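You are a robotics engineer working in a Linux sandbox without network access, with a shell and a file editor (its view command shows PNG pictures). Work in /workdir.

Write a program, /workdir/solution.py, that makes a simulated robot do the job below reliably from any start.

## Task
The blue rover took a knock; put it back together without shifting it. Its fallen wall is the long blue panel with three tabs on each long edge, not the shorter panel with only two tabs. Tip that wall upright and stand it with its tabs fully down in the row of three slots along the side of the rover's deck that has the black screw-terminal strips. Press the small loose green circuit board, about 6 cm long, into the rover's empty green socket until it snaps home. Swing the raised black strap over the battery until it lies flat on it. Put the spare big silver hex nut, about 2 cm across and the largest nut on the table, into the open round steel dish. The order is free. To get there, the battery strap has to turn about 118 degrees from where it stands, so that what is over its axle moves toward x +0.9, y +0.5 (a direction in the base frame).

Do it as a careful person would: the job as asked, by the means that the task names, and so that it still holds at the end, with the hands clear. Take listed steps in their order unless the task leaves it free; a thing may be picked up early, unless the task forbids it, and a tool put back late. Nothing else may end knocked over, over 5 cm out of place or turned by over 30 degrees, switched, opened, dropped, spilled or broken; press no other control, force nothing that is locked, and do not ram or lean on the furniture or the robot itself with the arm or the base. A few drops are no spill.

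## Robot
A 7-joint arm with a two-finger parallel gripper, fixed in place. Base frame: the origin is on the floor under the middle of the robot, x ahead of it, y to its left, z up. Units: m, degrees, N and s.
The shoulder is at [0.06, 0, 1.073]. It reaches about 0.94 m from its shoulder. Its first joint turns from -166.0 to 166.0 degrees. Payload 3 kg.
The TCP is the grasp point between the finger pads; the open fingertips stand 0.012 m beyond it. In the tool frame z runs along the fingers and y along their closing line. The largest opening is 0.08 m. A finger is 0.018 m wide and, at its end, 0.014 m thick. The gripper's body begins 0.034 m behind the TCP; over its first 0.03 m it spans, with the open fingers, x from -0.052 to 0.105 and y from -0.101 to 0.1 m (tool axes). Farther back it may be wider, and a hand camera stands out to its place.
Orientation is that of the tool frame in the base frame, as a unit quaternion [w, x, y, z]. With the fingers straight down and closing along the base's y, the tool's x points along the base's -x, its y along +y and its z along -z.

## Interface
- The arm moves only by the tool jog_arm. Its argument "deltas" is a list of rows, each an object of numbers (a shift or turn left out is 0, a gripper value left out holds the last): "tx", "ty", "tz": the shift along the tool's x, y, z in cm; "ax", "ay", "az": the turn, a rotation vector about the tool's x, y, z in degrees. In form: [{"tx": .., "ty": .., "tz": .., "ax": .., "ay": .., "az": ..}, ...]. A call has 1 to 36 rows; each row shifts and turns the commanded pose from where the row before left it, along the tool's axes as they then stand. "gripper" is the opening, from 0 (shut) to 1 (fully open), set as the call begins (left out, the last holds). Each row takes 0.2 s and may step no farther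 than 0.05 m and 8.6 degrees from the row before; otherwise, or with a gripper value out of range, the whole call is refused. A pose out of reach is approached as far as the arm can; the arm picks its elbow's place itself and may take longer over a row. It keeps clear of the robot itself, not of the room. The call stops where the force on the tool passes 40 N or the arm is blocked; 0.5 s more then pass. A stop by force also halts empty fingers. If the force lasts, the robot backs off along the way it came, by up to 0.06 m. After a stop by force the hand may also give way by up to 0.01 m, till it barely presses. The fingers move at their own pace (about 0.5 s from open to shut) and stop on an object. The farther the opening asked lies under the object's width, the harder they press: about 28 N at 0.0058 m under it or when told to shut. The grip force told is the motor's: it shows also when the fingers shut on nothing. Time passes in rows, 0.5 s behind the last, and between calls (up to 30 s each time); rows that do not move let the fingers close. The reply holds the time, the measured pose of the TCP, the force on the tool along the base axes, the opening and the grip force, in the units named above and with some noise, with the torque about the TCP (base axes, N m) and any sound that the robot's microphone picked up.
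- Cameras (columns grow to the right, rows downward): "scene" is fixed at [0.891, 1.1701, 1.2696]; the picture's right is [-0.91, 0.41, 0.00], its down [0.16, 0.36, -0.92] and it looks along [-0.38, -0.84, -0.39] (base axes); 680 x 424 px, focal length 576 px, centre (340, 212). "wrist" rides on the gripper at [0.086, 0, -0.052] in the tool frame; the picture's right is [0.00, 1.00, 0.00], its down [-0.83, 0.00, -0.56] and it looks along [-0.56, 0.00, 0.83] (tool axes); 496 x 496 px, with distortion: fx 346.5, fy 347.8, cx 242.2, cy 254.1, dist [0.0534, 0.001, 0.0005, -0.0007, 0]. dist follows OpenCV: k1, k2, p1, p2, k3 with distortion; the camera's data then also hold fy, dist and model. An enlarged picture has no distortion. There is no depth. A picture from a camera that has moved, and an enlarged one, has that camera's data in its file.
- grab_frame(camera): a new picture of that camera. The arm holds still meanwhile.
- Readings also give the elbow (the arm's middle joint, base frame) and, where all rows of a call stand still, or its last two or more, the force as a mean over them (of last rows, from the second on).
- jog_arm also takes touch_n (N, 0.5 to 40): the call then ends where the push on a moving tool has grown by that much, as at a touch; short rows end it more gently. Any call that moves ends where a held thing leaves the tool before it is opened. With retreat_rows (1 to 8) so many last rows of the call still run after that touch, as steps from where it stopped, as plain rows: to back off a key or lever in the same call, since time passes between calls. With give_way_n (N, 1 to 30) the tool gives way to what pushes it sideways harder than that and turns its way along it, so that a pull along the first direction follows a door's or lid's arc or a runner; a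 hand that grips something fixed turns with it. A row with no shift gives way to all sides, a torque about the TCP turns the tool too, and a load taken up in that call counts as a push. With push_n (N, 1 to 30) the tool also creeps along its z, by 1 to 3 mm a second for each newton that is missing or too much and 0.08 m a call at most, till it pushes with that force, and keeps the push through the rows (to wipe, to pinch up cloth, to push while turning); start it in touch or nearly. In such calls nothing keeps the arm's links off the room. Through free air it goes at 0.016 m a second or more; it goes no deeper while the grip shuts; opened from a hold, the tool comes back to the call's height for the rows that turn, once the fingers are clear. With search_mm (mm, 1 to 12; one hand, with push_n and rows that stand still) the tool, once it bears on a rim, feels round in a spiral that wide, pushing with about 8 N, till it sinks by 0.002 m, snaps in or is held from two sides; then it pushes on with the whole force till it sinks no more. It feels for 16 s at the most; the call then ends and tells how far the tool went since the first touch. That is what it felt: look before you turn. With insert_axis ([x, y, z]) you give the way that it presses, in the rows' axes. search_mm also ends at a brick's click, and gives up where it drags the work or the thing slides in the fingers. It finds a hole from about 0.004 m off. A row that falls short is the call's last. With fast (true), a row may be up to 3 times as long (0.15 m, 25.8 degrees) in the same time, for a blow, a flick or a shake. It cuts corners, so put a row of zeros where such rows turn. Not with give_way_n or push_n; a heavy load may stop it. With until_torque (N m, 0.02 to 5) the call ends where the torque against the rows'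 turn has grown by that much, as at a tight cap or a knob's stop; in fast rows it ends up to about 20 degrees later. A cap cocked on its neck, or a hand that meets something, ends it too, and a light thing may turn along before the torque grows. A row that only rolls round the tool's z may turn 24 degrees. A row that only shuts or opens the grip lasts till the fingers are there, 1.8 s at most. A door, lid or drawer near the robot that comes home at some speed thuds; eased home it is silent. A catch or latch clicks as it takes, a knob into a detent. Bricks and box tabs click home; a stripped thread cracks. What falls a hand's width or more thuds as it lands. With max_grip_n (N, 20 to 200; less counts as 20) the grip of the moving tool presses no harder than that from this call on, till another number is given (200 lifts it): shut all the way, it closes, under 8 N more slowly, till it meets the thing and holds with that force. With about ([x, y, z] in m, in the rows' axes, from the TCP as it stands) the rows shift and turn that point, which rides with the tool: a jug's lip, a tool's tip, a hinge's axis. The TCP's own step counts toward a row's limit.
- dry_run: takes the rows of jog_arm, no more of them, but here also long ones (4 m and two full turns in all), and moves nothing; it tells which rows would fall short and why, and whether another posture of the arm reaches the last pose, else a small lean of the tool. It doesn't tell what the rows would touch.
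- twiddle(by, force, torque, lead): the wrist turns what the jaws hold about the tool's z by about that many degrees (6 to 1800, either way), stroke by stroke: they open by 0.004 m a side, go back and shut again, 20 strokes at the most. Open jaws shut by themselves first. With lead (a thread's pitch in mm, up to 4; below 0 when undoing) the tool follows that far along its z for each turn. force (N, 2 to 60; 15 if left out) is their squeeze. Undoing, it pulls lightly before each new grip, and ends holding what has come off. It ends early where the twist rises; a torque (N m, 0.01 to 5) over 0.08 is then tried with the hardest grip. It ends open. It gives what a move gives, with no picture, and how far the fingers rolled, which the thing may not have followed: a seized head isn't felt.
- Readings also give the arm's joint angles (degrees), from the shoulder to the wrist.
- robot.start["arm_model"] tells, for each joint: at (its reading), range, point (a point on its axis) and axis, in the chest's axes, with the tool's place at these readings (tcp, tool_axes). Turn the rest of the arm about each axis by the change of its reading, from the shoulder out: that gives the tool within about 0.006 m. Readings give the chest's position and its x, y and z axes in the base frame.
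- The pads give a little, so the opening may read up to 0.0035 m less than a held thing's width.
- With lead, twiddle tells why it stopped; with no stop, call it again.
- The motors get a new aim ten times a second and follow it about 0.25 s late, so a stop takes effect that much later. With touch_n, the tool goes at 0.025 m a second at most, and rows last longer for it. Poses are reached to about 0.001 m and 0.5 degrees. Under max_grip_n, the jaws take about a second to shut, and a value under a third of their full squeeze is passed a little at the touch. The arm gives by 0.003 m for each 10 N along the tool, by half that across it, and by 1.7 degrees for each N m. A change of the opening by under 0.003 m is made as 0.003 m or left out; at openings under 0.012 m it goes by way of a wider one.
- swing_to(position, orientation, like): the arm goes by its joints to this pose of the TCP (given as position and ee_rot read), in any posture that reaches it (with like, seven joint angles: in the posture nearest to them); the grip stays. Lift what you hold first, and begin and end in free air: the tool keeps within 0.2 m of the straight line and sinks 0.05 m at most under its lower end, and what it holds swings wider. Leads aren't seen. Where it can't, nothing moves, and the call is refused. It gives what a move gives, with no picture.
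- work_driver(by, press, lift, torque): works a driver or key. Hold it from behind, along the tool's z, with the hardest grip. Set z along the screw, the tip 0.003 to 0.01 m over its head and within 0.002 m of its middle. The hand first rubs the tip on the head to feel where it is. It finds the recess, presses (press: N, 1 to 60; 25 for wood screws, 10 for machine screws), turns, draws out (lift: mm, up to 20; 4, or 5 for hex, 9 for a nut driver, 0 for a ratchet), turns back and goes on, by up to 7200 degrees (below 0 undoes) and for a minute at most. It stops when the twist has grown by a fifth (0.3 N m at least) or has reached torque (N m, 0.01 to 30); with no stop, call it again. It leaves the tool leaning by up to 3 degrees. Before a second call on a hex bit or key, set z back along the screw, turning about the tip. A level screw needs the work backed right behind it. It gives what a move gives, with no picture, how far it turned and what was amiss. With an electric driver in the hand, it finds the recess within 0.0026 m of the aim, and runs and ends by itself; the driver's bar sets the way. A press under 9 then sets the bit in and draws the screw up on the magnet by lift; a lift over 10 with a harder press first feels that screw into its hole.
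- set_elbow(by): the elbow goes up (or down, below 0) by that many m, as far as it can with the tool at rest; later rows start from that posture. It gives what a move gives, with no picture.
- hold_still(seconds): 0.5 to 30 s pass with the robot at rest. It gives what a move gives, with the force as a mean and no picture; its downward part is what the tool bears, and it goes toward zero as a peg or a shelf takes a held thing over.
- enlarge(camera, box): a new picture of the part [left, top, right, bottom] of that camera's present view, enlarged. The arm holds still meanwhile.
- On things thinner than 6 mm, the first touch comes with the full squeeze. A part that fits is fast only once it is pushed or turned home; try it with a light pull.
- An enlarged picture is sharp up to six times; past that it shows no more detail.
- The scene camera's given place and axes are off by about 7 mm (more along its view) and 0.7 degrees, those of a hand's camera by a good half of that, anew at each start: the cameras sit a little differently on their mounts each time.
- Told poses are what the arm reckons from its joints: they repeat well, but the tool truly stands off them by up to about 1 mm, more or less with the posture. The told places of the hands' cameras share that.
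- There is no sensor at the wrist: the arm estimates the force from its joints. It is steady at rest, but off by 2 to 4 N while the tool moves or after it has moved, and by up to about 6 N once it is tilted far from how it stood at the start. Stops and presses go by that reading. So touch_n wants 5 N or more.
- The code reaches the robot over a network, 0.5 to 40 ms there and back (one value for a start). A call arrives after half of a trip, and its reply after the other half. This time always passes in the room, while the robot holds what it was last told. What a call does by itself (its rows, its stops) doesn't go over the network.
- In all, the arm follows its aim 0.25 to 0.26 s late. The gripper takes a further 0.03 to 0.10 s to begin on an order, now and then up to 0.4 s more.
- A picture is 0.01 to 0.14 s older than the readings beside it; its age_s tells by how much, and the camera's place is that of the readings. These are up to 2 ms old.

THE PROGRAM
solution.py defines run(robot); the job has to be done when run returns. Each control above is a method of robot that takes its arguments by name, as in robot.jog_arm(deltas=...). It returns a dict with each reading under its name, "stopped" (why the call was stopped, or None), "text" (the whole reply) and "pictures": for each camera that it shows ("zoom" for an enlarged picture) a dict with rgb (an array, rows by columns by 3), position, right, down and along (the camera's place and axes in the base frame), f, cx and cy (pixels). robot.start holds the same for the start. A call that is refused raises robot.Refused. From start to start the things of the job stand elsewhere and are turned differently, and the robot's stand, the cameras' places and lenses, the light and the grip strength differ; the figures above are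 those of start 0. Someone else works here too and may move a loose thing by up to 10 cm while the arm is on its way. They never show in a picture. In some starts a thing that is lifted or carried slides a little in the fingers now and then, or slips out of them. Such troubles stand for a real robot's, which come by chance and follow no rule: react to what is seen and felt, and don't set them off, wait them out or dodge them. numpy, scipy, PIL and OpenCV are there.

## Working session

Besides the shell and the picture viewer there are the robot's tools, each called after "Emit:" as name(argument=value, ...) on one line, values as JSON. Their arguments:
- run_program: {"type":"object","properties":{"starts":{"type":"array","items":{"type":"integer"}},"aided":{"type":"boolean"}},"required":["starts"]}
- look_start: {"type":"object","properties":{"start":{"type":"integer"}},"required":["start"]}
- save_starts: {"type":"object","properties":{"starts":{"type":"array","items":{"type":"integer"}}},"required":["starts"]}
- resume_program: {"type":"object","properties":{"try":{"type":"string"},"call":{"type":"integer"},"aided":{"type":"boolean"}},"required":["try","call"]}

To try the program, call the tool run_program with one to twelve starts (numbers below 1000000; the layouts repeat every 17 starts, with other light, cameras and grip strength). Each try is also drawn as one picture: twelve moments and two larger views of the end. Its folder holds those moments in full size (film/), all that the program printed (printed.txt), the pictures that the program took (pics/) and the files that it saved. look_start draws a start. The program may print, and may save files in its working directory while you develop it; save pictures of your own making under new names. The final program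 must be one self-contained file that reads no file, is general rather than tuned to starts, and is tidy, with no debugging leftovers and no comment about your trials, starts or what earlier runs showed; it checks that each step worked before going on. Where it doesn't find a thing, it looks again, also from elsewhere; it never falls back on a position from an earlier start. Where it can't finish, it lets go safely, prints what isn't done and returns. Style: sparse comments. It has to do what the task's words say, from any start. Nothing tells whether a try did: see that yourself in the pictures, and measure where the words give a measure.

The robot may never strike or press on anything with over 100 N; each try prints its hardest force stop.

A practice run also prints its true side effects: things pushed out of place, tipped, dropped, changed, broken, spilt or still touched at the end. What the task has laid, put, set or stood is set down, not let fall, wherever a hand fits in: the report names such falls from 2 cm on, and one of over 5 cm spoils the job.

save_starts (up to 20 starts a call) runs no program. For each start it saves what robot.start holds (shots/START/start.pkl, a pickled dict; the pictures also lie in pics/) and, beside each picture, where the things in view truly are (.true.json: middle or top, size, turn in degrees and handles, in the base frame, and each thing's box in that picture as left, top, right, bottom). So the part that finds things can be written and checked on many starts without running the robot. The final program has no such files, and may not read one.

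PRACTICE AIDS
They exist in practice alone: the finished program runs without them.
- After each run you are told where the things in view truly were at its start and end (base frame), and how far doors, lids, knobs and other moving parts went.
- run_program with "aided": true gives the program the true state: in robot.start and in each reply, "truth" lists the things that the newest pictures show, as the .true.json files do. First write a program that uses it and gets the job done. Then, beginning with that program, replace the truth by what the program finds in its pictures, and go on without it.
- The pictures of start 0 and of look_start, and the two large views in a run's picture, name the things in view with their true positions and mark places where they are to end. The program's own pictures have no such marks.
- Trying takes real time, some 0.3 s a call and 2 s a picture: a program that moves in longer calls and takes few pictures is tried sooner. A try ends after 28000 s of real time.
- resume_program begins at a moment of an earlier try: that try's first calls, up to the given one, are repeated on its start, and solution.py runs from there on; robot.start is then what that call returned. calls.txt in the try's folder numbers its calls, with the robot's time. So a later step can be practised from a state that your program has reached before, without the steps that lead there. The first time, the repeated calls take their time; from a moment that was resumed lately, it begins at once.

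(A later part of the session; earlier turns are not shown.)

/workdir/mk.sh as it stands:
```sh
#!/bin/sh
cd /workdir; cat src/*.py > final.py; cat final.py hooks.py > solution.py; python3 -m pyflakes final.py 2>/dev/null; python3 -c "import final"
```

Emit:
run_program(starts=[200,201,204,206,207,211], aided=false)

```text
start 200: the program ran to its end; ended at 360 s after 249 calls; force stops 0; side effects: none; picture: runs/056_start200/film.png
truly, at the start (base frame, m): slotted wall panel middle [0.269, 0.518, 0.746], turned -60.0 degrees; far deck slots top [0.508, 0.282, 0.812], turned 120.0 degrees; rover chassis middle [0.574, 0.429, 0.805], turned 120.0 degrees; battery strap middle [0.61, 0.269, 0.88], turned to 120.0 degrees (shut -3.0, open 170.0); nut middle [0.403, 0.615, 0.744], turned 135.0 degrees; steel parts dish middle [0.403, 0.728, 0.752], turned 135.0 degrees; motor nut middle [0.573, 0.241, 0.827], turned 120.0 degrees; motor nut middle [0.595, 0.254, 0.827], turned 120.0 degrees; motor nut middle [0.587, 0.214, 0.827], turned 120.0 degrees; motor nut middle [0.611, 0.226, 0.827], turned 120.0 degrees; rover battery middle [0.636, 0.307, 0.839], turned 120.0 degrees; drive wheel middle [0.555, 0.212, 0.778], turned to 0.0 degrees (shut 0.0, open 360.0); timber stand middle [0.63, 0.321, 0.776], turned 120.0 degrees; motor nut middle [0.708, 0.316, 0.827], turned 120.0 degrees; motor nut middle [0.724, 0.289, 0.827], turned 120.0 degrees; motor nut middle [0.732, 0.329, 0.827], turned 120.0 degrees
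truly, at the end (base frame, m): slotted wall panel middle [0.512, 0.277, 0.849], turned 120.0 degrees; far deck slots top [0.508, 0.282, 0.812], turned 120.0 degrees; rover chassis middle [0.574, 0.429, 0.805], turned 120.0 degrees; battery strap middle [0.61, 0.269, 0.88], turned to 120.4 degrees (shut -3.0, open 170.0); nut middle [0.403, 0.615, 0.744], turned 135.0 degrees; steel parts dish middle [0.403, 0.728, 0.752], turned 135.0 degrees; rover battery middle [0.636, 0.307, 0.839], turned 120.0 degrees; light switch middle [0.585, 0.388, 0.837], slid to 0.0 (shut 0.0, open 0.003); test button middle [0.577, 0.404, 0.835], slid to -0.0 (shut 0.0, open 0.001); motor nut middle [0.573, 0.241, 0.827], turned 120.0 degrees; caster nut middle [0.553, 0.397, 0.827], turned 120.0 degrees; motor nut middle [0.61, 0.226, 0.827], turned 120.0 degrees; motor nut middle [0.587, 0.214, 0.827], turned 120.0 degrees; caster nut middle [0.601, 0.425, 0.827], turned 120.0 degrees; timber stand middle [0.63, 0.321, 0.776], turned 120.0 degrees; drive wheel middle [0.555, 0.213, 0.778], turned to 0.0 degrees (shut 0.0, open 360.0)
truly, parts that move: battery strap turns from -3 (shut) to 170 (open) degrees: 120 at the start, 120 to 120.4 on the way, 120.4 at the end; drive wheel turns from 0 (shut) to 360 (open) degrees: 0 at the start, 0 to 0 on the way, 0 at the end; test button slides from 0 (shut) to 1 (open) mm: -0 at the start, -0 to -0 on the way, -0 at the end; brass wool slides from 0 (shut) to 11 (open) mm: -0 at the start, -0 to -0 on the way, -0 at the end; work lamp switch slides from 0 (shut) to 8 (open) mm: 8 at the start, 8 to 8 on the way, 8 at the end; drive wheel turns from 0 (shut) to 360 (open) degrees: 0 at the start, 0 to 0 on the way, 0 at the end; drive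 wheel turns from 0 (shut) to 360 (open) degrees: 0 at the start, 0 to 0 on the way, 0 at the end; glue gun switch slides from 0 (shut) to 8 (open) mm: 0 at the start, 0 to 0 on the way, 0 at the end
dropped at 26 gap 0.0
T: forced drop [-0.  9. 92.]
T: the wall was not found [ 219. -320.  212.]
RESULT None

start 201: the program ran to its end; ended at 270 s after 178 calls; force stops 0; side effects: none; picture: runs/056_start201/film.png
truly, at the start (base frame, m): slotted wall panel middle [0.198, 0.518, 0.746], turned -60.0 degrees; far deck slots top [0.438, 0.282, 0.812], turned 120.0 degrees; rover chassis middle [0.504, 0.429, 0.805], turned 120.0 degrees; battery strap middle [0.54, 0.269, 0.88], turned to 120.0 degrees (shut -3.0, open 170.0); nut middle [0.332, 0.615, 0.744], turned 135.0 degrees; steel parts dish middle [0.332, 0.728, 0.752], turned 135.0 degrees; motor nut middle [0.517, 0.214, 0.827], turned 120.0 degrees; motor nut middle [0.503, 0.241, 0.827], turned 120.0 degrees; motor nut middle [0.54, 0.226, 0.827], turned 120.0 degrees; motor nut middle [0.524, 0.254, 0.827], turned 120.0 degrees; drive wheel middle [0.484, 0.212, 0.778], turned to 0.0 degrees (shut 0.0, open 360.0); balance wire middle [0.622, 0.156, 0.798]; balance wire middle [0.625, 0.157, 0.799]; balance wire middle [0.627, 0.158, 0.798]; rover battery middle [0.565, 0.307, 0.839], turned 120.0 degrees; balance wire middle [0.63, 0.16, 0.798]
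truly, at the end (base frame, m): slotted wall panel middle [0.441, 0.275, 0.849], turned 120.0 degrees; far deck slots top [0.438, 0.282, 0.812], turned 120.0 degrees; rover chassis middle [0.504, 0.429, 0.805], turned 120.0 degrees; battery strap middle [0.54, 0.269, 0.88], turned to 120.2 degrees (shut -3.0, open 170.0); nut middle [0.332, 0.615, 0.744], turned 135.0 degrees; steel parts dish middle [0.332, 0.728, 0.752], turned 135.0 degrees; rover battery middle [0.565, 0.307, 0.839], turned 120.0 degrees; light switch middle [0.514, 0.388, 0.837], slid to 0.0 (shut 0.0, open 0.003); reverse switch middle [0.517, 0.39, 0.837], slid to 0.0 (shut 0.0, open 0.003); test button middle [0.506, 0.404, 0.835], slid to -0.0 (shut 0.0, open 0.001); caster nut middle [0.482, 0.397, 0.827], turned 120.0 degrees; motor nut middle [0.503, 0.241, 0.827], turned 120.0 degrees; caster nut middle [0.53, 0.425, 0.827], turned 120.0 degrees; motor nut middle [0.54, 0.226, 0.827], turned 120.0 degrees; motor nut middle [0.517, 0.214, 0.827], turned 120.0 degrees; timber stand middle [0.559, 0.321, 0.776], turned 120.0 degrees
truly, parts that move: battery strap turns from -3 (shut) to 170 (open) degrees: 120 at the start, 120 to 120.2 on the way, 120.2 at the end; drive wheel turns from 0 (shut) to 360 (open) degrees: 0 at the start, 0 to 0 on the way, 0 at the end; test button slides from 0 (shut) to 1 (open) mm: -0 at the start, -0 to -0 on the way, -0 at the end; work lamp switch slides from 0 (shut) to 8 (open) mm: 8 at the start, 8 to 8 on the way, 8 at the end; brass wool slides from 0 (shut) to 11 (open) mm: -0 at the start, -0 to -0 on the way, -0 at the end; glue gun switch slides from 0 (shut) to 8 (open) mm: 0 at the start, 0 to 0 on the way, 0 at the end; light switch slides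 from 0 (shut) to 3 (open) mm: 0 at the start, 0 to 0 on the way, 0 at the end; reverse switch slides from 0 (shut) to 3 (open) mm: 0 at the start, 0 to 0 on the way, 0 at the end
dropped at 212 gap 0.0
T: forced drop [ -1. 196.  93.]
RESULT None

start 204: the program ran to its end; ended at 267 s after 179 calls; force stops 0; side effects: none; picture: runs/056_start204/film.png
truly, at the start (base frame, m): slotted wall panel middle [0.269, 0.518, 0.746], turned -60.0 degrees; far deck slots top [0.508, 0.282, 0.812], turned 120.0 degrees; rover chassis middle [0.574, 0.429, 0.805], turned 120.0 degrees; battery strap middle [0.61, 0.269, 0.88], turned to 120.0 degrees (shut -3.0, open 170.0); nut middle [0.403, 0.615, 0.744], turned 135.0 degrees; steel parts dish middle [0.322, 0.7, 0.752], turned -138.0 degrees; motor nut middle [0.587, 0.214, 0.827], turned 120.0 degrees; motor nut middle [0.573, 0.241, 0.827], turned 120.0 degrees; motor nut middle [0.611, 0.226, 0.827], turned 120.0 degrees; motor nut middle [0.595, 0.254, 0.827], turned 120.0 degrees; drive wheel middle [0.555, 0.212, 0.778], turned to 0.0 degrees (shut 0.0, open 360.0); rover battery middle [0.636, 0.307, 0.839], turned 120.0 degrees; balance wire middle [0.693, 0.156, 0.798]; balance wire middle [0.696, 0.157, 0.799]; balance wire middle [0.698, 0.158, 0.798]; balance wire middle [0.701, 0.16, 0.798]
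truly, at the end (base frame, m): slotted wall panel middle [0.511, 0.276, 0.849], turned 120.0 degrees; far deck slots top [0.508, 0.281, 0.812], turned 120.0 degrees; rover chassis middle [0.574, 0.429, 0.805], turned 120.0 degrees; battery strap middle [0.61, 0.269, 0.88], turned to 120.2 degrees (shut -3.0, open 170.0); nut middle [0.403, 0.615, 0.744], turned 135.0 degrees; steel parts dish middle [0.322, 0.7, 0.752], turned -138.0 degrees; rover battery middle [0.636, 0.307, 0.839], turned 120.0 degrees; light switch middle [0.585, 0.388, 0.837], slid to 0.0 (shut 0.0, open 0.003); reverse switch middle [0.588, 0.389, 0.837], slid to 0.0 (shut 0.0, open 0.003); test button middle [0.577, 0.404, 0.835], slid to -0.0 (shut 0.0, open 0.001); motor nut middle [0.574, 0.24, 0.827], turned 120.0 degrees; caster nut middle [0.553, 0.397, 0.827], turned 120.0 degrees; motor nut middle [0.611, 0.226, 0.827], turned 120.0 degrees; caster nut middle [0.601, 0.425, 0.827], turned 120.0 degrees; motor nut middle [0.587, 0.214, 0.827], turned 120.0 degrees; timber stand middle [0.63, 0.321, 0.776], turned 120.0 degrees
truly, parts that move: battery strap turns from -3 (shut) to 170 (open) degrees: 120 at the start, 120 to 120.2 on the way, 120.2 at the end; drive wheel turns from 0 (shut) to 360 (open) degrees: 0 at the start, 0 to 0 on the way, 0 at the end; test button slides from 0 (shut) to 1 (open) mm: -0 at the start, -0 to -0 on the way, -0 at the end; brass wool slides from 0 (shut) to 11 (open) mm: -0 at the start, -0 to -0 on the way, -0 at the end; work lamp switch slides from 0 (shut) to 8 (open) mm: 8 at the start, 8 to 8 on the way, 8 at the end; drive wheel turns from 0 (shut) to 360 (open) degrees: 0 at the start, 0 to 0 on the way, 0 at the end; drive wheel turns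 from 0 (shut) to 360 (open) degrees: 0 at the start, 0 to 0 on the way, 0 at the end; light switch slides from 0 (shut) to 3 (open) mm: 0 at the start, 0 to 0 on the way, 0 at the end
dropped at 206 gap 0.0
T: forced drop [  0. 189.  93.]
RESULT None

start 206: the program ran to its end; ended at 282 s after 181 calls; force stops 0; side effects: none; picture: runs/056_start206/film.png
truly, at the start (base frame, m): slotted wall panel middle [0.198, 0.518, 0.746], turned -60.0 degrees; far deck slots top [0.438, 0.282, 0.812], turned 120.0 degrees; rover chassis middle [0.504, 0.429, 0.805], turned 120.0 degrees; battery strap middle [0.54, 0.269, 0.88], turned to 120.0 degrees (shut -3.0, open 170.0); nut middle [0.332, 0.615, 0.744], turned 135.0 degrees; steel parts dish middle [0.283, 0.72, 0.752], turned -36.0 degrees; motor nut middle [0.517, 0.214, 0.827], turned 120.0 degrees; motor nut middle [0.503, 0.241, 0.827], turned 120.0 degrees; motor nut middle [0.54, 0.226, 0.827], turned 120.0 degrees; motor nut middle [0.524, 0.254, 0.827], turned 120.0 degrees; drive wheel middle [0.484, 0.212, 0.778], turned to 0.0 degrees (shut 0.0, open 360.0); rover battery middle [0.565, 0.307, 0.839], turned 120.0 degrees; balance wire middle [0.622, 0.156, 0.798]; balance wire middle [0.625, 0.157, 0.799]; balance wire middle [0.627, 0.158, 0.798]; balance wire middle [0.63, 0.16, 0.798]
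truly, at the end (base frame, m): slotted wall panel middle [0.441, 0.276, 0.849], turned 121.0 degrees; far deck slots top [0.438, 0.281, 0.812], turned 120.0 degrees; rover chassis middle [0.504, 0.429, 0.805], turned 120.0 degrees; battery strap middle [0.54, 0.269, 0.88], turned to 120.1 degrees (shut -3.0, open 170.0); nut middle [0.332, 0.615, 0.744], turned 135.0 degrees; steel parts dish middle [0.283, 0.72, 0.752], turned -36.0 degrees; rover battery middle [0.565, 0.307, 0.839], turned 120.0 degrees; reverse switch middle [0.517, 0.389, 0.837], slid to 0.0 (shut 0.0, open 0.003); motor nut middle [0.524, 0.254, 0.827], turned 120.0 degrees; test button middle [0.506, 0.404, 0.835], slid to -0.0 (shut 0.0, open 0.001); motor nut middle [0.503, 0.24, 0.827], turned 120.0 degrees; caster nut middle [0.482, 0.397, 0.827], turned 120.0 degrees; motor nut middle [0.54, 0.226, 0.827], turned 120.0 degrees; motor nut middle [0.517, 0.214, 0.827], turned 120.0 degrees; caster nut middle [0.53, 0.425, 0.827], turned 120.0 degrees; timber stand middle [0.559, 0.321, 0.776], turned 120.0 degrees
truly, parts that move: battery strap turns from -3 (shut) to 170 (open) degrees: 120 at the start, 120 to 120.1 on the way, 120.1 at the end; drive wheel turns from 0 (shut) to 360 (open) degrees: 0 at the start, 0 to 0 on the way, 0 at the end; test button slides from 0 (shut) to 1 (open) mm: -0 at the start, -0 to -0 on the way, -0 at the end; work lamp switch slides from 0 (shut) to 8 (open) mm: 8 at the start, 8 to 8 on the way, 8 at the end; brass wool slides from 0 (shut) to 11 (open) mm: -0 at the start, -0 to -0 on the way, -0 at the end; glue gun trigger slides from 0 (shut) to 8 (open) mm: -0 at the start, -0 to -0 on the way, -0 at the end; glue gun switch slides from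 0 (shut) to 8 (open) mm: 0 at the start, 0 to 0 on the way, 0 at the end; drive wheel turns from 0 (shut) to 360 (open) degrees: 0 at the start, 0 to 0 on the way, 0 at the end
dropped at 158 gap 12.0
T: forced drop [ -0. 140.  93.]
RESULT None

start 207: the program ran to its end; ended at 451 s after 281 calls; force stops 0; side effects: none; picture: runs/056_start207/film.png
truly, at the start (base frame, m): slotted wall panel middle [0.269, 0.447, 0.746], turned -60.0 degrees; far deck slots top [0.508, 0.211, 0.812], turned 120.0 degrees; rover chassis middle [0.574, 0.358, 0.805], turned 120.0 degrees; battery strap middle [0.61, 0.198, 0.88], turned to 120.0 degrees (shut -3.0, open 170.0); nut middle [0.403, 0.544, 0.744], turned 135.0 degrees; steel parts dish middle [0.359, 0.651, 0.752], turned -41.0 degrees; motor nut middle [0.573, 0.17, 0.827], turned 120.0 degrees; motor nut middle [0.587, 0.143, 0.827], turned 120.0 degrees; motor nut middle [0.595, 0.183, 0.827], turned 120.0 degrees; motor nut middle [0.611, 0.155, 0.827], turned 120.0 degrees; drive wheel middle [0.555, 0.142, 0.778], turned to 0.0 degrees (shut 0.0, open 360.0); rover battery middle [0.636, 0.236, 0.839], turned 120.0 degrees; balance wire middle [0.693, 0.085, 0.798]; balance wire middle [0.696, 0.086, 0.799]; timber stand middle [0.63, 0.251, 0.776], turned 120.0 degrees; balance wire middle [0.698, 0.088, 0.798]
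truly, at the end (base frame, m): slotted wall panel middle [0.511, 0.205, 0.849], turned 120.0 degrees; far deck slots top [0.508, 0.211, 0.812], turned 120.0 degrees; rover chassis middle [0.574, 0.358, 0.805], turned 120.0 degrees; battery strap middle [0.61, 0.198, 0.88], turned to 120.1 degrees (shut -3.0, open 170.0); nut middle [0.403, 0.544, 0.744], turned 135.0 degrees; steel parts dish middle [0.359, 0.651, 0.752], turned -41.0 degrees; rover battery middle [0.636, 0.236, 0.839], turned 120.0 degrees; light switch middle [0.585, 0.317, 0.837], slid to 0.0 (shut 0.0, open 0.003); test button middle [0.577, 0.333, 0.835], slid to -0.0 (shut 0.0, open 0.001); motor nut middle [0.573, 0.17, 0.827], turned 120.0 degrees; caster nut middle [0.553, 0.326, 0.827], turned 120.0 degrees; motor nut middle [0.611, 0.155, 0.827], turned 120.0 degrees; caster nut middle [0.601, 0.354, 0.827], turned 120.0 degrees; motor nut middle [0.587, 0.143, 0.827], turned 120.0 degrees; timber stand middle [0.63, 0.251, 0.776], turned 120.0 degrees; drive wheel middle [0.555, 0.142, 0.778], turned to 0.0 degrees (shut 0.0, open 360.0)
truly, parts that move: battery strap turns from -3 (shut) to 170 (open) degrees: 120 at the start, 120 to 120.1 on the way, 120.1 at the end; drive wheel turns from 0 (shut) to 360 (open) degrees: 0 at the start, 0 to 0 on the way, 0 at the end; test button slides from 0 (shut) to 1 (open) mm: -0 at the start, -0 to -0 on the way, -0 at the end; brass wool slides from 0 (shut) to 11 (open) mm: -0 at the start, -0 to -0 on the way, -0 at the end; work lamp switch slides from 0 (shut) to 8 (open) mm: 8 at the start, 8 to 8 on the way, 8 at the end; glue gun switch slides from 0 (shut) to 8 (open) mm: 0 at the start, 0 to 0 on the way, 0 at the end; light switch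 slides from 0 (shut) to 3 (open) mm: 0 at the start, 0 to 0 on the way, 0 at the end
T: the wall has left its place [-157.  331.  -28.]
T: ( 18: the held thing left the tool; th [-47. 324.  12.]
dropped at 33 gap 0.0
T: forced drop [-0. 16. 92.]
RESULT None

start 211: the program ran to its end; ended at 278 s after 180 calls; force stops 0; side effects: none; picture: runs/056_start211/film.png
truly, at the start (base frame, m): slotted wall panel middle [0.198, 0.447, 0.746], turned -60.0 degrees; far deck slots top [0.438, 0.211, 0.812], turned 120.0 degrees; rover chassis middle [0.504, 0.358, 0.805], turned 120.0 degrees; battery strap middle [0.54, 0.198, 0.88], turned to 120.0 degrees (shut -3.0, open 170.0); nut middle [0.332, 0.544, 0.744], turned 135.0 degrees; steel parts dish middle [0.238, 0.606, 0.752], turned -43.0 degrees; caster nut middle [0.482, 0.326, 0.827], turned 120.0 degrees; motor nut middle [0.503, 0.17, 0.827], turned 120.0 degrees; motor nut middle [0.524, 0.183, 0.827], turned 120.0 degrees; rover battery middle [0.565, 0.236, 0.839], turned 120.0 degrees; motor nut middle [0.517, 0.143, 0.827], turned 120.0 degrees; motor nut middle [0.54, 0.155, 0.827], turned 120.0 degrees; drive wheel middle [0.484, 0.142, 0.778], turned to 0.0 degrees (shut 0.0, open 360.0); timber stand middle [0.559, 0.251, 0.776], turned 120.0 degrees; motor nut middle [0.637, 0.245, 0.827], turned 120.0 degrees; motor nut middle [0.653, 0.218, 0.827], turned 120.0 degrees
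truly, at the end (base frame, m): slotted wall panel middle [0.441, 0.205, 0.849], turned 121.0 degrees; far deck slots top [0.438, 0.211, 0.812], turned 120.0 degrees; rover chassis middle [0.504, 0.358, 0.805], turned 120.0 degrees; battery strap middle [0.54, 0.198, 0.88], turned to 120.2 degrees (shut -3.0, open 170.0); nut middle [0.332, 0.544, 0.744], turned 135.0 degrees; steel parts dish middle [0.238, 0.606, 0.752], turned -43.0 degrees; rover battery middle [0.565, 0.236, 0.839], turned 120.0 degrees; reverse switch middle [0.517, 0.319, 0.837], slid to 0.0 (shut 0.0, open 0.003); test button middle [0.506, 0.333, 0.835], slid to -0.0 (shut 0.0, open 0.001); caster nut middle [0.482, 0.326, 0.827], turned 120.0 degrees; motor nut middle [0.503, 0.17, 0.827], turned 120.0 degrees; caster nut middle [0.53, 0.354, 0.827], turned 120.0 degrees; motor nut middle [0.54, 0.155, 0.827], turned 120.0 degrees; motor nut middle [0.517, 0.143, 0.827], turned 120.0 degrees; timber stand middle [0.559, 0.251, 0.776], turned 120.0 degrees; drive wheel middle [0.484, 0.142, 0.778], turned to 0.0 degrees (shut 0.0, open 360.0)
truly, parts that move: battery strap turns from -3 (shut) to 170 (open) degrees: 120 at the start, 120 to 120.2 on the way, 120.2 at the end; drive wheel turns from 0 (shut) to 360 (open) degrees: 0 at the start, 0 to 0 on the way, 0 at the end; test button slides from 0 (shut) to 1 (open) mm: -0 at the start, -0 to -0 on the way, -0 at the end; brass wool slides from 0 (shut) to 11 (open) mm: -0 at the start, -0 to -0 on the way, -0 at the end; work lamp switch slides from 0 (shut) to 8 (open) mm: 8 at the start, 8 to 8 on the way, 8 at the end; drive wheel turns from 0 (shut) to 360 (open) degrees: 0 at the start, 0 to 0 on the way, 0 at the end; drive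 wheel turns from 0 (shut) to 360 (open) degrees: 0 at the start, 0 to 0 on the way, 0 at the end; glue gun switch slides from 0 (shut) to 8 (open) mm: 0 at the start, 0 to 0 on the way, 0 at the end
dropped at 137 gap 12.5
T: forced drop [ -2. 120.  93.]
RESULT None
```

```bash
cd /workdir && ./mk.sh && cp final.py solution.py && cp final.py old/final_v10.py && rm -rf old/src_v10 && cp -r src old/src_v10 && grep -c -i -E "debug|truth|imwrite|open\(|pickle|hook|forced" solution.py; awk 'length>120' solution.py | wc -l; sed -n '/def slot_wall/,/def stand_wall/p' solution.py
```

```text
0
0
    def slot_wall(self):
        arm, wall = self.arm, self.wall
        rover = self.measure_rover((0, 15, 75), (0, 55, 0), (0, -25, 0))
        home = rover @ WALL_HOME
        tools = [hand(wall.pose((0, 31.5, 0)), wall.pose.yaw + turn) for turn in (0, 180)]
        change = home @ wall.pose.inverse()
        grasp = self.approach(wall, (Grasp(tool, SHEET, 40) for tool in tools if arm.reaches(change @ tool)), 40)
        self.check_place(wall)
        self.take(wall, grasp)
        pattern = arm.load_pattern()
        seen, _ = fit([arm.look()], WALL, arm.pose @ self.held, (0, 0, 1, 0, 0.3, 0), (1.5, 1, 0.6, 0.4))
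        self.held = arm.pose.inverse() @ seen
        place = home @ self.held.inverse()
        place = hand(place.p, hand_angles(place)[0])
        turned = Pose(arm.aim.p, place.R)
        self.carry(*route(arm.aim, turned + 30 * UP, turned.p[2] + 30))
        self.put_down = turned
        self.check_seat_in_hand(pattern)
        lead = rover.R[:, 1] * ((turned.p - place.p) @ rover.R[:, 1])
        # It passes over the deck by more than it can slide down in the fingers, lest it drag the rover.
        over = place + (SHEET + 26) * UP
        for stop in (over + lead, over):
            self.carry(stop)
            self.check_seat_in_hand(pattern)
        arm.settle(place + (SHEET + 3) * UP, 0.3, 85)
        self.check_hold()
        if not arm.feel_to(place + SHEET * UP, 4):
            raise Trouble('something is in the way over the slots')
        for step in np.diff(SPIRAL, axis=0):
            if arm.pose.p[2] < place.p[2] + SHEET - 2.5:
                break
            arm.rub(*step, 5)
        arm.aim = arm.pose
        if not arm.feel_to(place + (arm.pose.p - place.p) * [1, 1, 0], 3, 2):
            raise Trouble('the tabs do not go into the slots')
        arm.press(8)
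        self.wall_home = home
        self.let_go(50)

    def stand_wall(self):
```

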